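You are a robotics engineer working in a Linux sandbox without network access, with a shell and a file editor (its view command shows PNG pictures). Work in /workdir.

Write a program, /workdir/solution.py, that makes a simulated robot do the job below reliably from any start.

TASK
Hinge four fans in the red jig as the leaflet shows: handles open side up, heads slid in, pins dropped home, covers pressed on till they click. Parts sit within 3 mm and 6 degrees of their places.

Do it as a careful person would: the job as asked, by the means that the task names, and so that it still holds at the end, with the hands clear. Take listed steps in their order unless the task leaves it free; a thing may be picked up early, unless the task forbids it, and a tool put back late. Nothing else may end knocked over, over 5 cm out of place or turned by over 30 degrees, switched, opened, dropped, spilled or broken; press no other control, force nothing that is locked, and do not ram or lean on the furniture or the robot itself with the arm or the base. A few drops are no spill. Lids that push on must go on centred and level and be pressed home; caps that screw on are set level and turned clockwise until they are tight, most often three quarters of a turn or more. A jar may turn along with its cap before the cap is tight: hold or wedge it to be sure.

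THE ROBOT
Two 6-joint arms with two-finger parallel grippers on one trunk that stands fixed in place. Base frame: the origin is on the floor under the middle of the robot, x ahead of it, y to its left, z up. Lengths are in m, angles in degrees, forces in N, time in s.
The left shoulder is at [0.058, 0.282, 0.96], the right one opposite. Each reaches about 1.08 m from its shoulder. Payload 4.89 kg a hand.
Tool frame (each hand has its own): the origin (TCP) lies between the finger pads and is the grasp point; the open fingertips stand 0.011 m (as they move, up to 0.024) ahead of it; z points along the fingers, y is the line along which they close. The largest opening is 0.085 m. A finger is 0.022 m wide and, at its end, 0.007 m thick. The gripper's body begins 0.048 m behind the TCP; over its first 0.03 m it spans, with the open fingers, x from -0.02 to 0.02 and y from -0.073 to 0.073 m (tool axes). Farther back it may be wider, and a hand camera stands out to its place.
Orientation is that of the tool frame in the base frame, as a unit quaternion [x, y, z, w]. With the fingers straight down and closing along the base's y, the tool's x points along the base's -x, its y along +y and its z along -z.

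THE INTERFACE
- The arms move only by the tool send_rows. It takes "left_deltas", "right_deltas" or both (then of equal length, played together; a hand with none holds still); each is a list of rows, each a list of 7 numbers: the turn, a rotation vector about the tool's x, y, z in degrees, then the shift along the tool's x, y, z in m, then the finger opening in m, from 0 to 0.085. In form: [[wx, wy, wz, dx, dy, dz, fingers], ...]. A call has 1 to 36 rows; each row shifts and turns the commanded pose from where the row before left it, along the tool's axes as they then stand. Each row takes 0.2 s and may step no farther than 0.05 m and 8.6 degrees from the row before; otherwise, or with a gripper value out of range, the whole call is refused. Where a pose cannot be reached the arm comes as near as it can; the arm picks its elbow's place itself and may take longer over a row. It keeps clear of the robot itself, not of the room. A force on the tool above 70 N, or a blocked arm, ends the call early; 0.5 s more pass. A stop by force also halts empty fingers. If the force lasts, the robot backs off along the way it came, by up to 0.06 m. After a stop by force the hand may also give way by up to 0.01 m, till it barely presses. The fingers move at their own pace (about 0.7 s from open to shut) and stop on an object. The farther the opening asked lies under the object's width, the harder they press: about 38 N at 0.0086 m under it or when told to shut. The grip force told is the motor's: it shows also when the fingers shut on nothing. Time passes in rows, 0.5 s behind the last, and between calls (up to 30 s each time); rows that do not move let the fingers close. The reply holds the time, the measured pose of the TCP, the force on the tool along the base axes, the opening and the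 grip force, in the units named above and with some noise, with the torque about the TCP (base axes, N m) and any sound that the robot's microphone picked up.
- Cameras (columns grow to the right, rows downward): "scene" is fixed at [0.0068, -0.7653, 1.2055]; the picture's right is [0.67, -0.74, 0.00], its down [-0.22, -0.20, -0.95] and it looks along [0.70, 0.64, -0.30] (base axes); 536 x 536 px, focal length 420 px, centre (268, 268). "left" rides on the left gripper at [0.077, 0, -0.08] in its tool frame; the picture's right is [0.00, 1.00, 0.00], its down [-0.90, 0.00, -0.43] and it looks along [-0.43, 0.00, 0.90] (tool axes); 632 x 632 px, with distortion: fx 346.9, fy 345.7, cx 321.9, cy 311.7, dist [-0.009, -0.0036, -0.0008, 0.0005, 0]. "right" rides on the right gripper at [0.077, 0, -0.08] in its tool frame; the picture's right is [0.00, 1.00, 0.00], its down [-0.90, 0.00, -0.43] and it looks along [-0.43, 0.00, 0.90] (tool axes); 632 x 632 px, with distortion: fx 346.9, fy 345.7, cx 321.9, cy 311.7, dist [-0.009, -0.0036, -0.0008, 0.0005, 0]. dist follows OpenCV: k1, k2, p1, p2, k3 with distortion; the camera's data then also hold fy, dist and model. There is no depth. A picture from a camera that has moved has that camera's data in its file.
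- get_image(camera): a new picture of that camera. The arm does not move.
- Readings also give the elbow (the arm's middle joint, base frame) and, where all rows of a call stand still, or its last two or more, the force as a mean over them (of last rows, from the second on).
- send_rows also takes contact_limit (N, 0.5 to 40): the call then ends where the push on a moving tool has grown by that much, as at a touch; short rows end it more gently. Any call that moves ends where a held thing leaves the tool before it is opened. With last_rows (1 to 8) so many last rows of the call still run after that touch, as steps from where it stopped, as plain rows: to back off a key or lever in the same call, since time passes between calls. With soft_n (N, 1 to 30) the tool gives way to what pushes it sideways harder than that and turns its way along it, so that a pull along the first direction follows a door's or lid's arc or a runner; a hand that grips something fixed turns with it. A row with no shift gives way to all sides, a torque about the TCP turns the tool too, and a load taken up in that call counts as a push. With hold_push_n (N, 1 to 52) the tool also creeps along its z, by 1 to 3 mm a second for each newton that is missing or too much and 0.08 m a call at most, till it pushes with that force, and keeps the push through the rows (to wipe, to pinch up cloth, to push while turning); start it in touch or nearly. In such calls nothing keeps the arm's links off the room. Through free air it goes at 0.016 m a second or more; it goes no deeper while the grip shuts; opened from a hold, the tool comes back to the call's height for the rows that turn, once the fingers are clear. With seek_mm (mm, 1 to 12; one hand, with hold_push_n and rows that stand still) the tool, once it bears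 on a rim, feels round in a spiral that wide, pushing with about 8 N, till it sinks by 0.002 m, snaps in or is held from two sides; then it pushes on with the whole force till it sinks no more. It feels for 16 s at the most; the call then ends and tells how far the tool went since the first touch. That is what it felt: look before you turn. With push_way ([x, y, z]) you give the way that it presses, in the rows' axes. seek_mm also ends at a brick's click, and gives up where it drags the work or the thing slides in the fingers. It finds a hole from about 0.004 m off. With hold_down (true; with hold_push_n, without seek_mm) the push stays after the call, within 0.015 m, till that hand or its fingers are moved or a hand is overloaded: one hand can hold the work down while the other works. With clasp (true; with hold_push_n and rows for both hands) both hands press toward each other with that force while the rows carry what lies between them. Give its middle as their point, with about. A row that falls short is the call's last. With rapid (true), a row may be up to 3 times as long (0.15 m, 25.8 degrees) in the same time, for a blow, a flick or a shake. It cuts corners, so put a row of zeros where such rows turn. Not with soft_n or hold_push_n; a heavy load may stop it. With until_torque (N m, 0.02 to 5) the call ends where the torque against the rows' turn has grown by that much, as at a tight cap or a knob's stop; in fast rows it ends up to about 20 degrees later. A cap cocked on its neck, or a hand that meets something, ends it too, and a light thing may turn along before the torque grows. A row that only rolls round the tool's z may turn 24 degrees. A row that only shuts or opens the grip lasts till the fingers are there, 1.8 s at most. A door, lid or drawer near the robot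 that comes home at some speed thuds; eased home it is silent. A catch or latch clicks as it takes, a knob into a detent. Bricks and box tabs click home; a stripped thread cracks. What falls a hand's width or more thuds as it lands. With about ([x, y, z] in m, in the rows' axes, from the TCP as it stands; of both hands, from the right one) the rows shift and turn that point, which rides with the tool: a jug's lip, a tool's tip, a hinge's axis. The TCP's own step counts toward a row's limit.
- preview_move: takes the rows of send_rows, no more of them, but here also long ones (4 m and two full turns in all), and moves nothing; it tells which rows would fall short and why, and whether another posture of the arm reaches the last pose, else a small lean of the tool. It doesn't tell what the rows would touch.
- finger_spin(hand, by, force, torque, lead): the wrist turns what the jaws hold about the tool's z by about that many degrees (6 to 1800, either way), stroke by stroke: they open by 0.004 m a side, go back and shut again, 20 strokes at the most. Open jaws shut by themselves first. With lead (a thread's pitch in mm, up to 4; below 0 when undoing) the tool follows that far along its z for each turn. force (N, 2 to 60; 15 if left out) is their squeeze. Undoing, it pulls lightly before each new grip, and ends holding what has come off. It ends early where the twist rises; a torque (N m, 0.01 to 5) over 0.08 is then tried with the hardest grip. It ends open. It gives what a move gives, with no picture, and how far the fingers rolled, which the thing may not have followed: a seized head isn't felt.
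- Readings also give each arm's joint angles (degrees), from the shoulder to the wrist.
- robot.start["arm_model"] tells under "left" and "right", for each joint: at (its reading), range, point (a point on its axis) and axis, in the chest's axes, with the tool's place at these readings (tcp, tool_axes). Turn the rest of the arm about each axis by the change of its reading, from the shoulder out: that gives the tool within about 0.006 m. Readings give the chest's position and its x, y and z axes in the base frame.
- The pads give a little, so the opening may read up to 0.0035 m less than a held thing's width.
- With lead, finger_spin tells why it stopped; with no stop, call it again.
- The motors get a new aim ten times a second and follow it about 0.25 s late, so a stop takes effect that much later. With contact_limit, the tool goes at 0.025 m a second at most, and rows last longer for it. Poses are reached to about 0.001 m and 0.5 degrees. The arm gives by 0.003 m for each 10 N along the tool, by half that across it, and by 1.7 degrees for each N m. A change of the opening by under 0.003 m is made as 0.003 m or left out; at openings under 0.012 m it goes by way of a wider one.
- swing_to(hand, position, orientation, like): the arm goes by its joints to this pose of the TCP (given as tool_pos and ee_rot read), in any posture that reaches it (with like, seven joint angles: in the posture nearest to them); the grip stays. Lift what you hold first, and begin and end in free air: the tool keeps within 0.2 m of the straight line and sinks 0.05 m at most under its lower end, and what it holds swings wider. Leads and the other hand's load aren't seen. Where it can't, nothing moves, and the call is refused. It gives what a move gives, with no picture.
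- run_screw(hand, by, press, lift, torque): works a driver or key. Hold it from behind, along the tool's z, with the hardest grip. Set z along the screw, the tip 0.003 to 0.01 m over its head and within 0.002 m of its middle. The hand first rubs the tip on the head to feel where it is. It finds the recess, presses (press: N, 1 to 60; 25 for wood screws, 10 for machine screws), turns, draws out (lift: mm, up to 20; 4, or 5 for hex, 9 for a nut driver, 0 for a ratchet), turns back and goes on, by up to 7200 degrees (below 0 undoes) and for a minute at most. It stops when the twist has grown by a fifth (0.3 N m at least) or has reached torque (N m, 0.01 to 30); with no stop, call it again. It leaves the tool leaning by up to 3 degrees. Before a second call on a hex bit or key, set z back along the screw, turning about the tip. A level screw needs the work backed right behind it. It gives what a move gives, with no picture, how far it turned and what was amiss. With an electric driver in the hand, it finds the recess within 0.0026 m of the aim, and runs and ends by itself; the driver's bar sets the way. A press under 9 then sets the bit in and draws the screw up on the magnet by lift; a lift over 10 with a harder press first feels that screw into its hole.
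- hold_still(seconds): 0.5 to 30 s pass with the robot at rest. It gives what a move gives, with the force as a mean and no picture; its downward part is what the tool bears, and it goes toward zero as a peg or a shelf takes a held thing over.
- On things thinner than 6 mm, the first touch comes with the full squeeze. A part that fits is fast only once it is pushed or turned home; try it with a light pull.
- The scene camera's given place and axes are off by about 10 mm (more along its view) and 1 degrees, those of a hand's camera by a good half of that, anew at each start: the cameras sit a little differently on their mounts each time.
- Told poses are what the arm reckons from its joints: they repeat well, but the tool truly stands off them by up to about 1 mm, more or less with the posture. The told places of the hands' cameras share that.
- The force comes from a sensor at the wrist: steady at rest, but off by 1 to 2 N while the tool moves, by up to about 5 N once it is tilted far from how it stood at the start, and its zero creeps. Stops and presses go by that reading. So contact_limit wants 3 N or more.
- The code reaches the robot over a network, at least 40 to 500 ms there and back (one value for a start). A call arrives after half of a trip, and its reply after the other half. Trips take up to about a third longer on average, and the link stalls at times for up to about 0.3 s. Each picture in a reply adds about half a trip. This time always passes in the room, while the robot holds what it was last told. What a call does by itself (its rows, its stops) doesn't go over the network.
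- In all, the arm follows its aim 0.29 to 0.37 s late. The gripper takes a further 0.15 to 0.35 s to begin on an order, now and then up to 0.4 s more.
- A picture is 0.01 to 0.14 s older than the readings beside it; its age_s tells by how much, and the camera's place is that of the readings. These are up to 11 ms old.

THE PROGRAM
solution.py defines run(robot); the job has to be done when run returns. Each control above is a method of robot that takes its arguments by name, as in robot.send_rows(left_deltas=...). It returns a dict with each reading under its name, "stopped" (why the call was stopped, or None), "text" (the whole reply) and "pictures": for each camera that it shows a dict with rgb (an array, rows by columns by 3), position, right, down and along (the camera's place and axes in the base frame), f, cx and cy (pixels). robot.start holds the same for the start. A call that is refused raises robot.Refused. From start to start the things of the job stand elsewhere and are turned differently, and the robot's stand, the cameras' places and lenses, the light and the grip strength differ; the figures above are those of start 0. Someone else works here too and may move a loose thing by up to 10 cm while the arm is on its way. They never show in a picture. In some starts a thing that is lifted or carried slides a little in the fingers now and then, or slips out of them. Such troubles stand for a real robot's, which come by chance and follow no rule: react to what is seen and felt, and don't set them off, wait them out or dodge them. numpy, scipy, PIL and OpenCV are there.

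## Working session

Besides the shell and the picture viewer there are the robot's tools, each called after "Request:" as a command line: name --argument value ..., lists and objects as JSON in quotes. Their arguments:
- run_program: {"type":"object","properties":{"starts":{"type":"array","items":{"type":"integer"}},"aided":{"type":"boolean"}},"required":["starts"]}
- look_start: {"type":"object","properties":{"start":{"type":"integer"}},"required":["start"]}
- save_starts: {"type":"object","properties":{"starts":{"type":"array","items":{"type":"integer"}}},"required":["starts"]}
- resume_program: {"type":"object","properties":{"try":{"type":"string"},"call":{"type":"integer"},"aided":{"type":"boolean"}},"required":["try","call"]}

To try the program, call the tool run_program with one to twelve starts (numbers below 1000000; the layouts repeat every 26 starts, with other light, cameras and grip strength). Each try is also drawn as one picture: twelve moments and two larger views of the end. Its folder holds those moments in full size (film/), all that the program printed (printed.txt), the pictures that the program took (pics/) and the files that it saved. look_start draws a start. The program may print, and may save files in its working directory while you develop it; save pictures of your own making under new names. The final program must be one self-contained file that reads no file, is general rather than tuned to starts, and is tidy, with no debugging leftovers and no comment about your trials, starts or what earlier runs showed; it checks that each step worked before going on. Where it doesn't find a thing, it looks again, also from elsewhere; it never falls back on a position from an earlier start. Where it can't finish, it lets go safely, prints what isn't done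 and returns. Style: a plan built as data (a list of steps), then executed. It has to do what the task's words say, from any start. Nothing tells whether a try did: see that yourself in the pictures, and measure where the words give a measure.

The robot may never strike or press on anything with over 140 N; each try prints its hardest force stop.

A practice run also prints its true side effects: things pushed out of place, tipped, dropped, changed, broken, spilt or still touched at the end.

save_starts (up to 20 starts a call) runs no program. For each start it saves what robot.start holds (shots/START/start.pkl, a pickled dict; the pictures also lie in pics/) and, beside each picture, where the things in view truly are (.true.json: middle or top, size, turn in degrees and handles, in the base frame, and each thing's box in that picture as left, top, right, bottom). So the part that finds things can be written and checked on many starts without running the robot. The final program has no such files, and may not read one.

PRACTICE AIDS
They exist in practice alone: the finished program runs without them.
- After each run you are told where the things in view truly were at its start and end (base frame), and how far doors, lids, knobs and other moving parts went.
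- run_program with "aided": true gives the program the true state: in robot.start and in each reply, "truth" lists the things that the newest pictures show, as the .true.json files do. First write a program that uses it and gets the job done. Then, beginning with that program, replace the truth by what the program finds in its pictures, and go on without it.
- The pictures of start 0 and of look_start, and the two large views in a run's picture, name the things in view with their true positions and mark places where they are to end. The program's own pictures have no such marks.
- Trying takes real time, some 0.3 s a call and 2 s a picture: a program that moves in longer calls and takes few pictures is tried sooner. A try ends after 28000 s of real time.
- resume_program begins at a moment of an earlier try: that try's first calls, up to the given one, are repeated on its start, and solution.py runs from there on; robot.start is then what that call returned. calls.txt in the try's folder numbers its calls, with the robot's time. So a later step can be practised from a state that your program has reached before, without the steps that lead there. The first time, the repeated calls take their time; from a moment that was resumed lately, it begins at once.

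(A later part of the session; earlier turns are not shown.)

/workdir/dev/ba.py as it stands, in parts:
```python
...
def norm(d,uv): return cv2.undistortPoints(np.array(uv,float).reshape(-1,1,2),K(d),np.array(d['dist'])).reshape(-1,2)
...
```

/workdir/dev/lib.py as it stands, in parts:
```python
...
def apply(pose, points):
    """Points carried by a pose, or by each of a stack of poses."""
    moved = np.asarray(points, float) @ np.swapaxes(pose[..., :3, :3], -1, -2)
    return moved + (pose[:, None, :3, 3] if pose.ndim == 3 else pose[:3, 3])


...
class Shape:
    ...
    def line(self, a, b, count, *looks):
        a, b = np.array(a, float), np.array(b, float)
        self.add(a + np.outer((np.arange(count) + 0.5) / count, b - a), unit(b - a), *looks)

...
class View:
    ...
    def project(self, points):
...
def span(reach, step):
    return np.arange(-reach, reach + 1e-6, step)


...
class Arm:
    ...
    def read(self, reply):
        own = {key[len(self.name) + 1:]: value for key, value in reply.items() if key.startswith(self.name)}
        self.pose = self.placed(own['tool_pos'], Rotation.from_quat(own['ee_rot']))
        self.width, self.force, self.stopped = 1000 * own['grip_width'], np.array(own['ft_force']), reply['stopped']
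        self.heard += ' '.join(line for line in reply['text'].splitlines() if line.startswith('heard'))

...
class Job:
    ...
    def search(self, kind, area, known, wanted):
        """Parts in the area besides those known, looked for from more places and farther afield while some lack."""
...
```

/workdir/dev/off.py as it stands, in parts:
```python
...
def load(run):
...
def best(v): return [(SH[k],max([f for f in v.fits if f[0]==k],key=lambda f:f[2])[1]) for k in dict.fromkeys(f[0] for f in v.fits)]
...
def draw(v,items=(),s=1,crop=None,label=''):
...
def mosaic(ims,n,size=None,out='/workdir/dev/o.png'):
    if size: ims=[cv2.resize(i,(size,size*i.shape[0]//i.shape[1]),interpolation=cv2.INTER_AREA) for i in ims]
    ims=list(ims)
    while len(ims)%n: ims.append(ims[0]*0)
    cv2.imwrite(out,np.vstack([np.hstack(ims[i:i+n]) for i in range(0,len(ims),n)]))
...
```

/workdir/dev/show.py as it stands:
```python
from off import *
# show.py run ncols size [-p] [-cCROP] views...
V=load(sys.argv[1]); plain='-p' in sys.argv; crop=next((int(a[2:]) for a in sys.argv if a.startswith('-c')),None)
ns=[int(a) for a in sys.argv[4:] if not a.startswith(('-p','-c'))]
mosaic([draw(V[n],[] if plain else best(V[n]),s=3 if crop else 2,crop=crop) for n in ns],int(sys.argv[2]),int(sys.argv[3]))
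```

```bash
cd /workdir; for s in 16 18 19 20 21 25; do echo "== $s"; grep -B7 "TROUBLE the pin does not" runs/017_start$s/out.txt | grep -E "load|ease|STOP|see handle" | sed 's/; the commanded pose is now the measured one//; s/stopped in //' | cut -c1-140 | head -12; done
```

```text
== 16
[199 458.3]   load pin v63 d [ 3.63  0.99 -3.09  1.32  1.53 -0.  ] sc [0.92, 0.76] w 6.8
[201 464.8]   load pin v64 d [ 0.99  0.07 -0.99 -0.07  0.62  0.  ] sc [0.92, 0.36] w 6.8
[201 464.8]   see handle v64 [  -0.83 -135.43   14.93    0.03   -0.02   -0.04] d [-0.12 -0.14 -0.18  0.    0.    0.01] sc 1.0
[202 467.1]   ease left [0.36 0.37 0.78] F [-0.4  0.8  0.6]
[203 469.3]     right STOP row 7 (right hand): touch at [  37.02 -135.49   92.63] F [0.2 0.3 1. ] w 6.8
[203 469.3]   ease left [0.75 0.57 5.38] F [0.2 0.3 1. ]
[218 500.3]   load pin v68 d [ 2.4   0.89 -1.23  0.64  1.79  0.  ] sc [0.92, 0.73] w 6.8
[220 506.8]   load pin v69 d [ 0.82  0.19 -0.75 -0.28  0.75  0.  ] sc [0.9, 0.74] w 6.8
[220 506.8]   see handle v69 [  -0.52 -135.46   14.78    0.03    0.     -0.06] d [ 0.31 -0.03 -0.16  0.    0.02 -0.02] sc 1.0
[221 509.1]   ease left [-0.23 -0.32 -0.32] F [-0.9  0.3  0.5]
[222 511.4]     right STOP row 7 (right hand): touch at [  38.42 -135.9    90.82] F [-0.1  0.9  1.5] w 6.8
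[222 511.4]   ease left [0.37 0.56 5.81] F [-0.1  0.9  1.5]
== 18
[182 379.1]   load pin v58 d [ 4.   -0.27 -2.67  0.88  1.55  0.  ] sc [0.92, 0.88] w 6.8
[184 385.2]   load pin v59 d [ 1.6  -0.2  -1.38  0.44  1.07 -0.  ] sc [0.9, 0.25] w 6.8
[184 385.2]   see handle v59 [  -0.46 -135.06   15.02   -0.01    0.07    0.01] d [-0.06  0.06 -0.44 -0.    0.07  0.01] sc 0.99
[185 387.0]   ease left [-0.17  0.22  0.67] F [0.1 0.2 1. ]
[186 388.6]     right STOP row 4 (right hand): touch at [  35.48 -133.85  103.43] F [ 0.1 -0.1  1. ] w 6.8
[186 388.6]   ease left [-0.25  0.22 16.27] F [ 0.1 -0.1  1. ]
[201 417.1]   load pin v63 d [ 3.84 -0.29 -2.04 -0.58  1.4  -0.  ] sc [0.93, 0.93] w 6.8
[203 423.2]   load pin v64 d [ 1.84 -0.08 -1.33  0.23  1.83  0.  ] sc [0.88, 0.64] w 6.8
[203 423.2]   see handle v64 [  -0.63 -134.93   14.86   -0.01    0.1    -0.  ] d [-0.17  0.13 -0.16 -0.    0.03 -0.01] sc 1.0
[204 425.0]   ease left [ 0.24 -0.55 -0.11] F [ 0.6 -0.1  0.1]
[205 427.0]     right STOP row 6 (right hand): touch at [  35.39 -134.57   92.63] F [0.7 0.6 2. ] w 6.8
[205 427.0]   ease left [0.07 0.14 6.43] F [0.7 0.6 2. ]
== 19
[194 471.6]   load pin v61 d [ 3.35 -0.19 -1.76  0.01  1.75  0.  ] sc [0.96, 0.96] w 6.8
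[196 476.3]   load pin v62 d [-0.28 -0.07  0.53  0.2   1.77 -0.  ] sc [0.87, 0.48] w 6.8
[196 476.3]   see handle v62 [  -1.09 -135.19   15.22   -0.03    0.1    -0.23] d [ 0.19 -0.11  0.11 -0.    0.    0.  ] sc 1.0
[197 478.9]   ease left [0.03 0.12 0.03] F [0.4 0.5 0.6]
[198 481.3]     right STOP row 7 (right hand): touch at [  37.87 -134.75   89.81] F [ 2.  -0.3  0.5] w 6.8
[198 481.3]   ease left [0.44 0.25 5.35] F [ 2.  -0.3  0.5]
[213 513.5]   load pin v66 d [ 2.26 -0.18 -1.34  0.87  0.88  0.  ] sc [0.94, 0.91] w 6.8
[215 520.2]   load pin v67 d [ 0.37 -0.08  0.33  0.2   1.39 -0.  ] sc [0.88, 0.33] w 6.8
[215 520.2]   see handle v67 [  -1.23 -134.95   15.08   -0.03    0.12   -0.16] d [-0.14  0.24 -0.13 -0.    0.02  0.07] sc 1.0
[216 522.7]   ease left [ 0.48 -0.14 -0.09] F [ 0.5 -0.2  0.6]
[217 525.0]     right STOP row 7 (right hand): touch at [  37.97 -133.85   90.71] F [1.5 0.5 1. ] w 6.8
[217 525.0]   ease left [-0.23  0.49  6.41] F [1.5 0.5 1. ]
== 20
[189 364.9]   load pin v61 d [ 2.87 -0.16 -1.    1.63  1.45 -0.  ] sc [0.79, 0.47] w 6.7
[191 370.6]   load pin v62 d [ 0.64 -0.17 -0.5   0.58  1.49  0.  ] sc [0.81, 0.42] w 6.7
[191 370.6]   see handle v62 [  -0.85 -135.43   14.79    0.02    0.02    0.02] d [ 0.43  0.04 -0.09 -0.01  0.06  0.01] sc 0.93
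[192 372.1]   ease left [0.18 0.47 0.11] F [0.3 0.6 1. ]
[193 374.1]     right STOP row 7 (right hand): touch at [  37.49 -134.34   90.15] F [0.8 0.8 0.6] w 6.7
[193 374.1]   ease left [ 0.11 -0.01  5.71] F [0.8 0.8 0.6]
[225 430.4]   load pin v69 d [ 2.19 -0.39 -2.65 -0.21  1.6   0.  ] sc [0.57, 0.35] w 6.7
[227 435.9]   load pin v70 d [ 1.84  0.13 -1.69 -0.    2.65 -0.  ] sc [0.93, 0.39] w 6.7
[227 435.9]   see handle v70 [ -0.8  -45.15  15.16  -0.03   0.19   0.48] d [ 0.34 -0.2   0.08  0.    0.03  0.  ] sc 0.93
[228 437.3]   ease left [-0.3  -0.84  0.58] F [0.2 0.7 0.6]
[229 439.2]     right STOP row 7 (right hand): touch at [ 36.86 -44.94  92.37] F [0.3 0.6 2.8] w 6.7
[229 439.2]   ease left [ 0.48 -0.32  5.08] F [0.3 0.6 2.8]
== 21
[195 404.3]   load pin v61 d [ 2.31  0.7  -1.27 -1.09  1.41 -0.  ] sc [0.71, 0.59] w 6.9
[197 409.9]   load pin v62 d [ 1.49 -0.28 -1.37  0.29  1.73 -0.  ] sc [0.92, 0.73] w 6.9
[197 409.9]   see handle v62 [  -0.72 -135.56   14.98    0.03   -0.02   -0.06] d [-0.14  0.08 -0.   -0.    0.03 -0.04] sc 1.0
[198 411.6]   ease left [ 0.35 -0.54 -0.32] F [-0.2 -0.5  0.7]
[199 413.7]     right STOP row 7 (right hand): touch at [  37.6  -136.43   91.33] F [0.7 0.  1.2] w 6.9
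[199 413.7]   ease left [ 0.65 -0.11  5.58] F [0.7 0.  1.2]
[216 444.6]   load pin v67 d [ 1.77  0.49 -1.42 -0.26  0.63  0.  ] sc [0.84, 0.51] w 6.9
[218 450.4]   load pin v68 d [ 1.63  0.05 -1.23 -0.18  1.51  0.  ] sc [0.86, 0.5] w 6.9
[218 450.4]   see handle v68 [  -0.65 -135.43   14.92    0.03   -0.01   -0.06] d [ 0.08  0.13 -0.06 -0.    0.01  0.01] sc 0.98
[219 452.1]   ease left [ 0.28  0.52 -0.33] F [ 0.  -0.6 -0.2]
[220 454.2]     right STOP row 7 (right hand): touch at [  38.7  -136.53   90.63] F [ 0.9 -0.2  0.5] w 6.9
[220 454.2]   ease left [ 0.91 -0.32  4.79] F [ 0.9 -0.2  0.5]
== 25
[180 356.7]   load pin v58 d [ 2.82  0.3  -0.56 -0.71  1.56 -0.  ] sc [0.85, 0.27] w 6.8
[182 362.3]   load pin v59 d [ 1.47  0.2  -1.44 -0.4   0.9   0.  ] sc [0.81, 0.33] w 6.8
[182 362.3]   see handle v59 [  -0.73 -134.72   14.88    0.02    0.07    0.22] d [-0.23  0.15 -0.04 -0.   -0.    0.01] sc 1.0
[183 363.8]   ease left [ 0.36 -0.11 -0.07] F [0.8 0.2 0.1]
[184 365.8]     right STOP row 7 (right hand): touch at [  37.59 -135.58   90.38] F [ 0.7  0.5 -0.2] w 6.8
[184 365.8]   ease left [ 0.68 -0.12  5.33] F [ 0.7  0.5 -0.2]
[234 456.2]   load pin v69 d [ 2.14  0.38 -0.82 -0.64  1.87 -0.  ] sc [0.84, 0.42] w 6.8
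[236 461.8]   load pin v70 d [ 1.37  0.08 -1.34 -0.05  1.88 -0.  ] sc [0.85, 0.25] w 6.8
[236 461.8]   see handle v70 [-0.74 45.08 14.62 -0.01  0.11 -0.26] d [-0.09  0.03 -0.17 -0.    0.03  0.02] sc 1.0
[237 463.3]   ease left [-0.01  0.07  0.83] F [ 0.6  0.1 -0.5]
[238 465.3]     right STOP row 7 (right hand): touch at [38.22 44.22 90.01] F [1.7 0.2 0.6] w 6.8
[238 465.3]   ease left [0.96 0.07 5.25] F [1.7 0.2 0.6]
```

```bash
cd /workdir; python3 - <<'E'
import re,glob,numpy as np
for f in sorted(glob.glob('runs/01[5-7]_*/out.txt')):
    L=open(f).read().splitlines(); take=None;k=0
    for l in L:
        if ' take ' in l: take=l; k=0
        m=re.search(r'load (\w+) v(\d+) d \[(.*?)\] sc (\[.*?\])',l)
        if m:
            k+=1; d=np.array(m[3].split(),float)
            if m[1]!='pin' and (np.linalg.norm(d[:3])>2 or np.linalg.norm(d[3:])>2): print(f[5:-8],l.split(']')[0],m[1],'v'+m[2],'look',k,d,m[4],'lean',re.search(r'rel \[(.*?)\]',take)[1].split()[0])
E
```

```text
015_start2 [108 handle v39 look 2 [ 2.08 -0.02 -2.35 -0.07 -4.21 -0.09] [1.0, 1.0] lean 28.
016_start2 [62 handle v27 look 2 [ 0.44 -0.09 -2.28  0.03 -0.64  0.14] [1.0, 1.0] lean -0.
017_start14 [164 357.9 head v53 look 2 [ 0.02 -0.05 -5.48 -0.25 -1.54 -0.05] [0.38, 0.84] lean -0.
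017_start17 [106 208.3 handle v38 look 1 [-1.29 -0.29  1.66  0.65 -0.18 -0.03] [0.91, 0.91] lean 18.
017_start18 [106 225.7 handle v38 look 1 [-1.78 -0.12  3.45 -0.21  0.89 -0.07] [0.99, 0.99] lean -23.
017_start23 [105 229.1 handle v38 look 1 [-0.63 -0.06  2.22  0.6   0.07 -0.43] [0.96, 0.96] lean 23.
017_start23 [269 565.7 cover v74 look 2 [ 0.35 -0.01 -2.44 -0.16 -1.43 -0.23] [0.72, 0.68] lean 0.
017_start24 [282 546.2 cover v77 look 2 [-0.96  0.32  3.33  0.03  2.87 -0.26] [0.68, 0.65] lean 0.
017_start25 [107 220.5 handle v39 look 2 [ 0.06 -0.07 -2.82 -0.12 -0.79  0.2 ] [0.96, 0.96] lean 7.
017_start25 [137 277.8 head v47 look 2 [-0.07  0.09 -7.04  0.07 -1.23  0.06] [0.41, 0.92] lean -0.
017_start25 [305 588.9 cover v91 look 2 [ 0.7  -0.11 -1.94 -0.13 -0.66 -0.3 ] [0.83, 0.85] lean 0.
017_start25 [326 632.3 cover v94 look 2 [ 1.14 -0.21 -2.   -0.09 -0.73 -0.25] [0.65, 0.73] lean -0.
```

```bash
cd /workdir; sed 's/; the commanded pose is now the measured one//; s/stopped in //' runs/017_start22/out.txt | sed -n 13,48p | cut -c1-170; echo; grep -B12 -A3 "TROUBLE the handle is not" runs/017_start20/out.txt | cut -c1-170; echo;  grep -B6 -A8 "TROUBLE the head does" runs/017_start16/out.txt | cut -c1-170
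```

```text
[53 113.4] STEP seat_handle -135.0
[53 113.4]  take handle right cost 3.5 at [113.64 226.14  -0.55  -6.19] rel [0. 0. 0.] grasp [-33.23   0.    43.66] 33 
[56 127.6]   see handle v26 [113.67 225.84  -0.83  -0.06   0.02  -6.31] d [ 0.07 -0.3  -0.28 -0.01  0.03 -0.11] sc 0.77
[61 135.2]   load handle v27 d [-0.07 -0.24  0.17 -0.22 -0.16 -0.44] sc [0.65, 0.65] w 20.7
[63 141.4]   load handle v28 d [-0.32  0.06  0.24 -0.05 -0.04  0.14] sc [0.72, 0.72] w 20.7
[64 143.4]   ease left [-0.28  0.06 -0.01] F [-2.7  1.4  0.7]
[65 145.5]   ease left [-0.84  0.04  3.77] F [-7.1  0.9  5.7]
[66 146.8]   ease left [-1.19  0.08  2.95] F [-11.3  -0.2  11.7]
[69 150.9] TROUBLE the handle is not where it was
[81 174.8] search handle [   0. -135.  110.  110.] []
[81 174.8] STEP seat_handle -135.0
[81 174.8]  take handle left cost 3.7 at [ 90.9  295.98  -0.42  -4.21] rel [-0.  0.  0.] grasp [-33.23   0.    43.66] 33 
[84 186.8]   see handle v36 [ 90.92 295.87  -0.6   -0.01  -0.02  -4.21] d [ 0.03 -0.1  -0.17  0.   -0.03  0.  ] sc 1.0
[89 194.1]   load handle v37 d [ 0.04 -0.29  0.48 -0.54 -0.08 -0.39] sc [0.97, 0.97] w 21.1
[91 202.7]     left STOP row 3 (left hand): the held thing left the tool at [ -39.17 -153.1   101.87] F [-0.6 -1.6  5. ] w 12.2
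[91 202.7] TROUBLE the left arm was held up: row 3 (left hand): the held thing left the tool
[107 239.8] search handle [  -5. -155.  110.  110.] []
[107 239.8] STEP seat_handle -135.0
[107 239.8]  take handle left cost 3.7 at [-62.86 482.65  -0.18 103.51] rel [ 0.  0. -0.] grasp [-33.23   0.    43.66] 33 
[110 250.9]   see handle v44 [-63.32 482.16  -0.54  -0.    -0.01 103.48] d [-0.37  0.56 -0.35 -0.01  0.03 -0.04] sc 0.97
[115 259.1]   load handle v45 d [ 0.16  0.12  0.19 -0.08  0.16 -0.12] sc [0.96, 0.96] w 20.7
[116 265.3]     left STOP row 25 (left hand): the held thing left the tool at [-37.03 -75.09 109.01] F [ 0.2 -0.9  1.2] w 12.2
[116 265.3] TROUBLE the left arm was held up: row 25 (left hand): the held thing left the tool
[129 298.5] search handle [ -7. -71. 110. 110.] []
[129 298.5] STEP seat_handle -45.0
[129 298.5]  take handle left cost 9.8 at [166.61 397.64  -0.2  -92.38] rel [13.  0.  0.] grasp [ 6.28  0.   46.75] -15 
[133 314.5]   see handle v52 [166.94 397.46  -0.31   0.04   0.02 -92.34] d [ 0.17  0.34 -0.11 -0.    0.03  0.04] sc 1.0
[138 322.0]   load handle v53 d [-0.44  0.07  1.61 -0.08 -0.01 -0.39] sc [0.99, 0.99] w 20.7
[138 322.0]   stage at [-71. 476.   0.  30.]
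[141 332.5]   load handle v54 d [-0.    0.02 -0.01 -0.    0.01  0.04] sc [0.99, 0.99] w 20.7
[142 334.8]   ease left [0.09 0.14 1.04] F [0.5 0.6 1.2]
[144 338.3]  take handle left cost 1.6 at [-71. 476.   0.  30.] rel [0. 0. 0.] grasp [-9.88  0.   45.48] 24 
[146 341.4]   see handle v55 [-71.74 476.21  -0.56  -0.     0.02  29.99] d [-0.54  0.55 -0.56  0.    0.02 -0.01] sc 1.0
[151 348.7]   load handle v56 d [ 0.25  0.13  0.43 -0.08  0.03 -0.08] sc [0.98, 0.98] w 20.7
[153 355.2]   load handle v57 d [ 0.02  0.07 -0.02  0.12 -0.05  0.06] sc [0.8, 0.8] w 20.7
[154 357.2]   ease left [-0.63  0.3  -0.57] F [-0.1 -0.6  0.4]

[64 131.4]   ease left [ 0.12 -0.38  1.12] F [0.6 0.7 4.4]
[67 135.1]   see handle v28 [  -0.49 -135.35   15.09    0.02   -0.09   -0.04] d [-0.31 -0.5   0.43 -0.   -0.1   0.  ] sc 0.84
[67 135.1] STEP seat_handle -45.0
[67 135.1]  take handle right cost 3.0 at [ 43.88 399.35  -0.4   82.12] rel [-0. -0.  0.] grasp [-13.23   0.    43.66] 33 
[69 141.3]   see handle v29 [ 44.03 399.92   0.18  -0.01   0.02  82.1 ] d [ 0.58 -0.07  0.58 -0.03 -0.   -0.02] sc 1.0
[74 148.6]   load handle v30 d [ 0.17 -0.41  0.78 -0.35 -0.07 -0.11] sc [0.91, 0.91] w 20.9
[77 156.2]   load handle v31 d [-0.21 -0.04  0.1  -0.06 -0.03 -0.03] sc [0.86, 0.86] w 20.9
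[78 157.9]   ease left [ 0.51 -0.41  0.04] F [-0.1  1.2  0.6]
[79 159.6]   ease left [ 0.37 -0.29  1.42] F [1.3 1.5 4.2]
[82 162.9]   see handle v32 [ -0.37 -45.02  15.17  -0.03   0.09   0.  ] d [ 0.04 -0.23  0.26 -0.01  0.08  0.03] sc 0.92
[82 162.9] STEP seat_handle 45.0
[82 162.9]  take handle left cost 2.2 at [184.15 347.76  -0.48 -21.4 ] rel [ 7.  0. -0.] grasp [-9.88  0.   45.48] 24 
[87 178.2] TROUBLE the handle is not where it was
[91 184.6] search handle [184. 348. 110. 110.] [(104, 332, 0, -17)]
[91 184.6] STEP seat_handle 45.0
[91 184.6]  take handle left cost 1.7 at [103.82 332.28  -0.26 -16.81] rel [-0.  0.  0.] grasp [-9.88  0.   45.48] 24 

[120 282.0]   load head v42 d [-0.31  0.63 -0.66 -0.07 -0.16 -0.24] sc [0.93, 0.91] w 54.8
[122 288.7]   load head v43 d [ 0.01  0.08  0.02  0.2  -0.17  0.06] sc [0.97, 0.97] w 54.8
[122 288.7]   see handle v43 [   0.44 -135.13   15.05    0.03    0.     -0.13] d [ 0.37  0.32  0.24 -0.   -0.04 -0.11] sc 1.0
[123 291.0]   ease left [-0.43  0.48  0.67] F [-0.2  0.1  0. ]
[124 292.9]     right STOP stopped in row 4 (right hand): touch at [ 114.18 -140.1    51.66] F [-0.3  0.5 -0.2] w 54.8
[124 292.9]   ease left [0.97 0.55 4.06] F [-0.3  0.5 -0.2]
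[124 292.9] TROUBLE the head does not go between the rails
[132 313.5] search head [ -62. -357.  110.  110.] [(-63, -358, 32, 4)]
[132 313.5] STEP slide_head -135.0
[132 313.5]  take head right cost 0.3 at [ -63.01 -357.55   32.22    4.07] rel [0. 0. 0.] grasp [ 0.    0.   12.12] 0 
[134 317.9]   see head v46 [ -63.13 -357.57   32.29   -0.05    0.29    4.02] d [-0.12 -0.01  0.07  0.01 -0.04 -0.05] sc 0.96
[139 327.1]   load head v47 d [ 0.14  0.71  0.16  0.2   0.02 -0.31] sc [0.94, 0.93] w 54.8
[141 333.9]   load head v48 d [-0.08  0.03  0.05 -0.03  0.08  0.1 ] sc [0.97, 0.97] w 54.8
[141 333.9]   see handle v48 [   0.45 -135.09   15.21    0.03   -0.02    0.  ] d [ 0.01  0.04  0.16 -0.   -0.03  0.14] sc 1.0
[142 336.4]   ease left [0.09 0.04 0.6 ] F [-0.2  0.  -0.4]
```

```bash
cd /workdir/dev; python3 show.py 017_start22 3 520 26 28 29
```

```text
(no output)
```

View /workdir/dev/o.png

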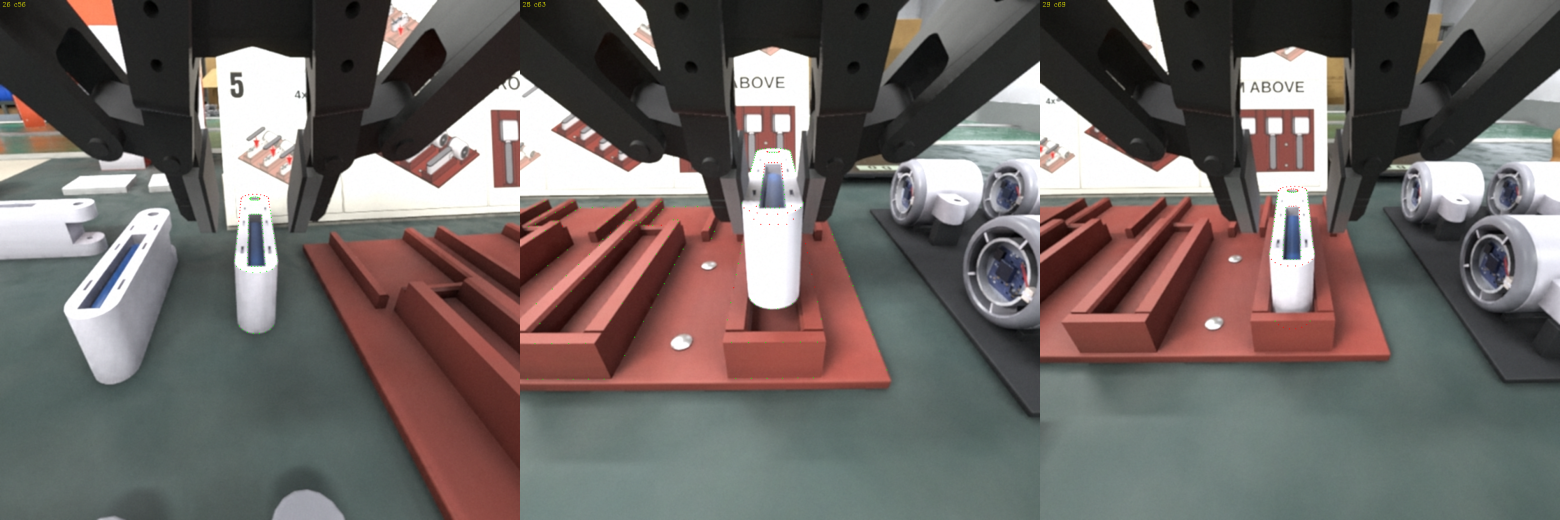

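```bash
cd /workdir; grep -B7 "TROUBLE the cover does not" runs/017_start14/out.txt runs/017_start15/out.txt -h | sed 's/; the commanded pose is now the measured one//; s/stopped in //' | cut -c1-150; grep -A3 "did not come up" runs/017_start15/out.txt | cut -c1-150; grep "search pin\|search head\|search cover" runs/017_start{20,14,25}/out.txt | cut -c1-110; cd dev; python3 - <<'E'
from off import *
def near(run,call):
    V=load(run); return [v for v in V if int(v.tag[1:])<=call][-1]
ims=[]
for run,call,pl in (('017_start24',282,0),('017_start14',291,0),('017_start15',326,0),('017_start20',200,1),('017_start25',192,1),('017_start22',127,1)):
    v=near(run,call); ims.append(draw(v,[] if pl else best(v),s=1,label=run))
mosaic(ims,3,560)
E
```

```text
[259 550.1]   see cover v76 [-54.28 240.12  16.65   0.03   0.14   0.92] d [ 0.18 -0.35 -0.16 -0.    0.06 -0.07] sc 1.0
[264 557.7]   load cover v77 d [ 0.38 -0.34 -0.42 -0.08 -0.08 -0.06] sc [0.98, 0.98] w 20.4
[266 566.2]   load cover v78 d [-0.89  0.17  1.21  0.02  1.82 -0.33] sc [0.53, 0.26] w 20.4
[266 566.2]   see handle v78 [  -0.67 -134.66   14.98    0.02    0.08    0.1 ] d [-0.01 -0.17  0.09  0.04 -0.02  0.03] sc 0.91
[268 569.3]   ease left [ 0.56 -0.36 -0.44] F [ 0.3 -0.1  0.7]
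[269 570.7]     right STOP row 3 (right hand): touch at [  -2.59 -134.25   80.5 ] F [-0.2 -0.5  2.2] w 20.4
[269 570.7]   ease left [0.13 0.23 3.35] F [-0.2 -0.5  2.2]
[269 570.7] TROUBLE the cover does not go down on the handle
--
[320 620.2]   see handle v83 [ -0.58 135.2   15.02  -0.02   0.11  -0.5 ] d [ 0.74 -0.16  0.07  0.    0.01 -0.3 ] sc 1.0
[322 622.8]   ease left [-0.05 -0.02  0.3 ] F [-0.7  0.1 -0.1]
[323 624.1]   ease left [ 0.14  0.66 -0.  ] F [-0.7  0.4  0.3]
[327 631.3]     right STOP row 5 (right hand): touch at [ -0.33 135.38  84.17] F [-0.5 -0.1  0.7] w 0.0
[329 635.5]   press 30 N: height over seat 2.21
[331 639.1]     right STOP row 5 (right hand): touch at [ -0.33 135.48  84.47] F [-0.7  0.4  0.7] w 0.0
[333 643.3]   press 50 N: height over seat 1.71
[333 643.3] TROUBLE the cover does not click
[303 580.2] TROUBLE the cover did not come up with the hand
[309 596.1] search cover [-62. 385. 110. 110.] [(-63, 355, 17, -8)]
[309 596.1] STEP press_cover 135.0
[309 596.1]  take cover right cost 0.8 at [-62.9  355.11  16.78  -7.52] rel [-0.  0. -0.] grasp [ 0.    0.   20.81] 0 
runs/017_start20/out.txt:[23 44.1] search pin [-125    0   70  200] [(-113, 18, 36, 0), (-113, 98, 36, 0), (-1
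runs/017_start20/out.txt:[27 52.3] search head [  20 -320  170  150] [(34, -245, 33, 2), (-91, -251, 33, 2), (
runs/017_start20/out.txt:[48 95.1] search cover [-80 330 110 180] [(-59, 304, 17, -7), (-65, 253, 17, -7), (-5
runs/017_start20/out.txt:[201 390.2] search pin [-113.   17.  110.  110.] [(-37, 55, 36, 0)]
runs/017_start20/out.txt:[245 470.8] search pin [-113.   58.  110.  110.] []
runs/017_start20/out.txt:[264 507.7] search pin [-113.   97.  110.  110.] [(-31, 33, 36, 0)]
runs/017_start14/out.txt:[24 50.4] search pin [-125    0   70  200] [(-125, -27, 36, 0), (-126, -68, 36, 0), (
runs/017_start14/out.txt:[28 59.7] search head [  20 -320  170  150] [(124, -356, 32, -5), (7, -255, 32, -5), 
runs/017_start14/out.txt:[48 104.7] search cover [-80 330 110 180] [(-56, 292, 17, 2), (-57, 343, 17, 1), (-54
runs/017_start14/out.txt:[205 440.6] search head [ 125. -135.  110.  110.] []
runs/017_start14/out.txt:[279 602.9] search cover [-54. 240. 110. 110.] [(-53, 239, 17, 1)]
runs/017_start25/out.txt:[23 45.0] search pin [-125    0   70  200] [(-116, 45, 36, 0), (-111, -75, 36, 0), (-
runs/017_start25/out.txt:[27 53.4] search head [  20 -320  170  150] [(70, -351, 32, -8), (83, -262, 32, -9), 
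runs/017_start25/out.txt:[47 94.4] search cover [-80 330 110 180] [(-67, 306, 17, -9), (-75, 255, 17, -9), (-5
runs/017_start25/out.txt:[192 382.3] search pin [-114.    5.  110.  110.] [(-67, 115, 36, 0)]
runs/017_start25/out.txt:[246 482.7] search pin [-111.  -75.  110.  110.] [(-111, -76, 36, 0)]
runs/017_start25/out.txt:[265 517.8] search pin [-111.  -76.  110.  110.] [(-31, -148, 36, 0)]
runs/017_start25/out.txt:[274 532.6] search pin [-66. 116. 110. 110.] [(-14, 31, 36, 0)]
runs/017_start25/out.txt:[294 565.8] search cover [-175.  166.  110.  110.] []
```

View /workdir/dev/o.png

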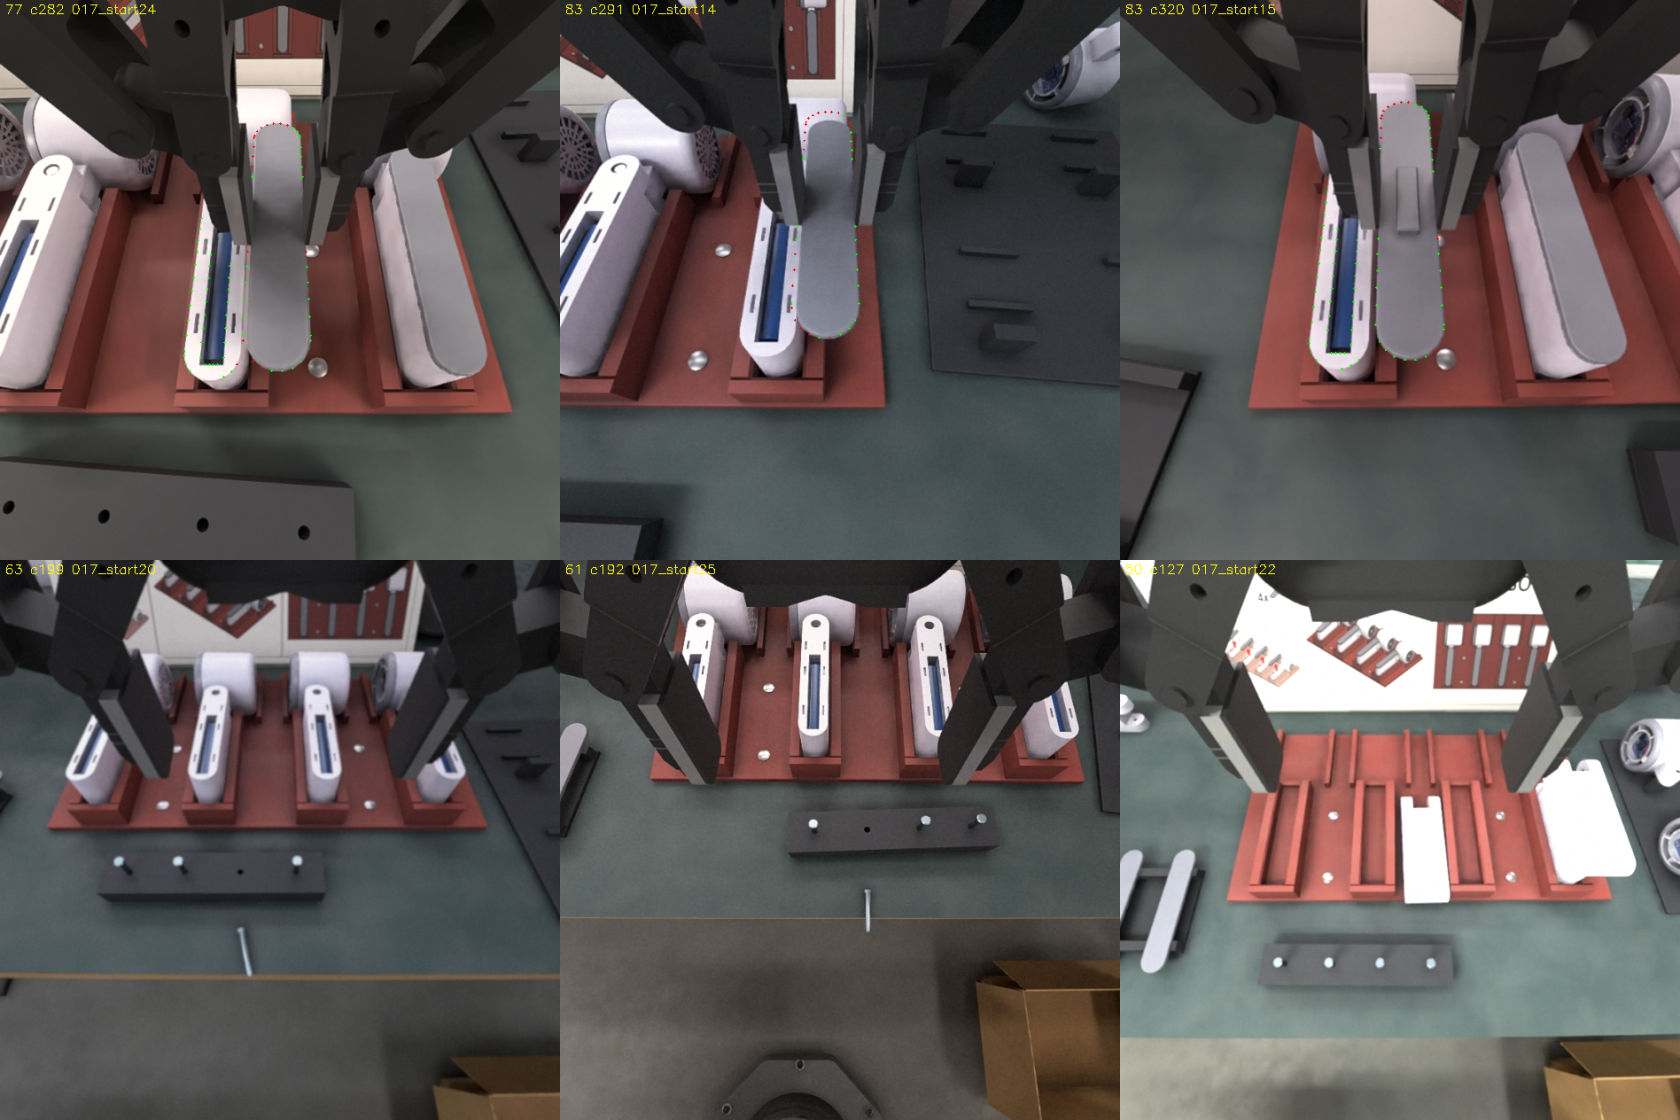

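```bash
cd /workdir/dev; python3 - <<'E'
from off import *
def top(v,c,hx,hy,s=5,P=None):
    x,y=np.meshgrid(span(hx,1/s),span(hy,1/s)); pts=np.stack([x,y,0*x],-1)+c
    if P is not None: pts=apply(P,pts)
    px=v.project(pts).astype(np.float32); im=cv2.remap(v.rgb[:,:,::-1],px[...,0],px[...,1],cv2.INTER_CUBIC)
    for k in range(int(np.ceil((c[0]-hx)/10)),int((c[0]+hx)//10)+1):
        u=int((k*10-c[0]+hx)*s); cv2.line(im,(u,0),(u,8),(0,255,255),1); cv2.putText(im,str(k*10),(u-10,20),0,0.35,(0,255,255),1)
    for k in range(int(np.ceil((c[1]-hy)/10)),int((c[1]+hy)//10)+1):
        u=int((k*10-c[1]+hy)*s); cv2.line(im,(0,u),(8,u),(0,255,255),1); cv2.putText(im,str(k*10),(10,u+4),0,0.35,(0,255,255),1)
    return im
V=load('017_start15'); v=V[83]; P=best(v)[0][1]
a=top(v,np.array([0,0,3.]),70,25,P=P)
V=load('017_start22'); v=V[50]
b=top(v,np.array([-15,-3,16.5]),70,25)
v=V[26]; 
V=load('017_start24'); v=V[3]
c=top(v,np.array([-15,-90,7.]),70,25); d=top(v,np.array([-15,90,7.]),70,25)
V=load('017_start22'); v=V[26]
e=cv2.resize(v.rgb[::-1,::-1,::-1][215:330,0:160],(701,502),interpolation=cv2.INTER_CUBIC)
V=load('017_start20'); v=V[63]
f=cv2.resize(v.rgb[::-1,::-1,::-1][400:480,220:332],(701,502),interpolation=cv2.INTER_CUBIC)
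cv2.imwrite('o.png',np.vstack([np.hstack([a,b]),np.hstack([c,d]),np.hstack([e,f])]))
E
```

```text
(no output)
```

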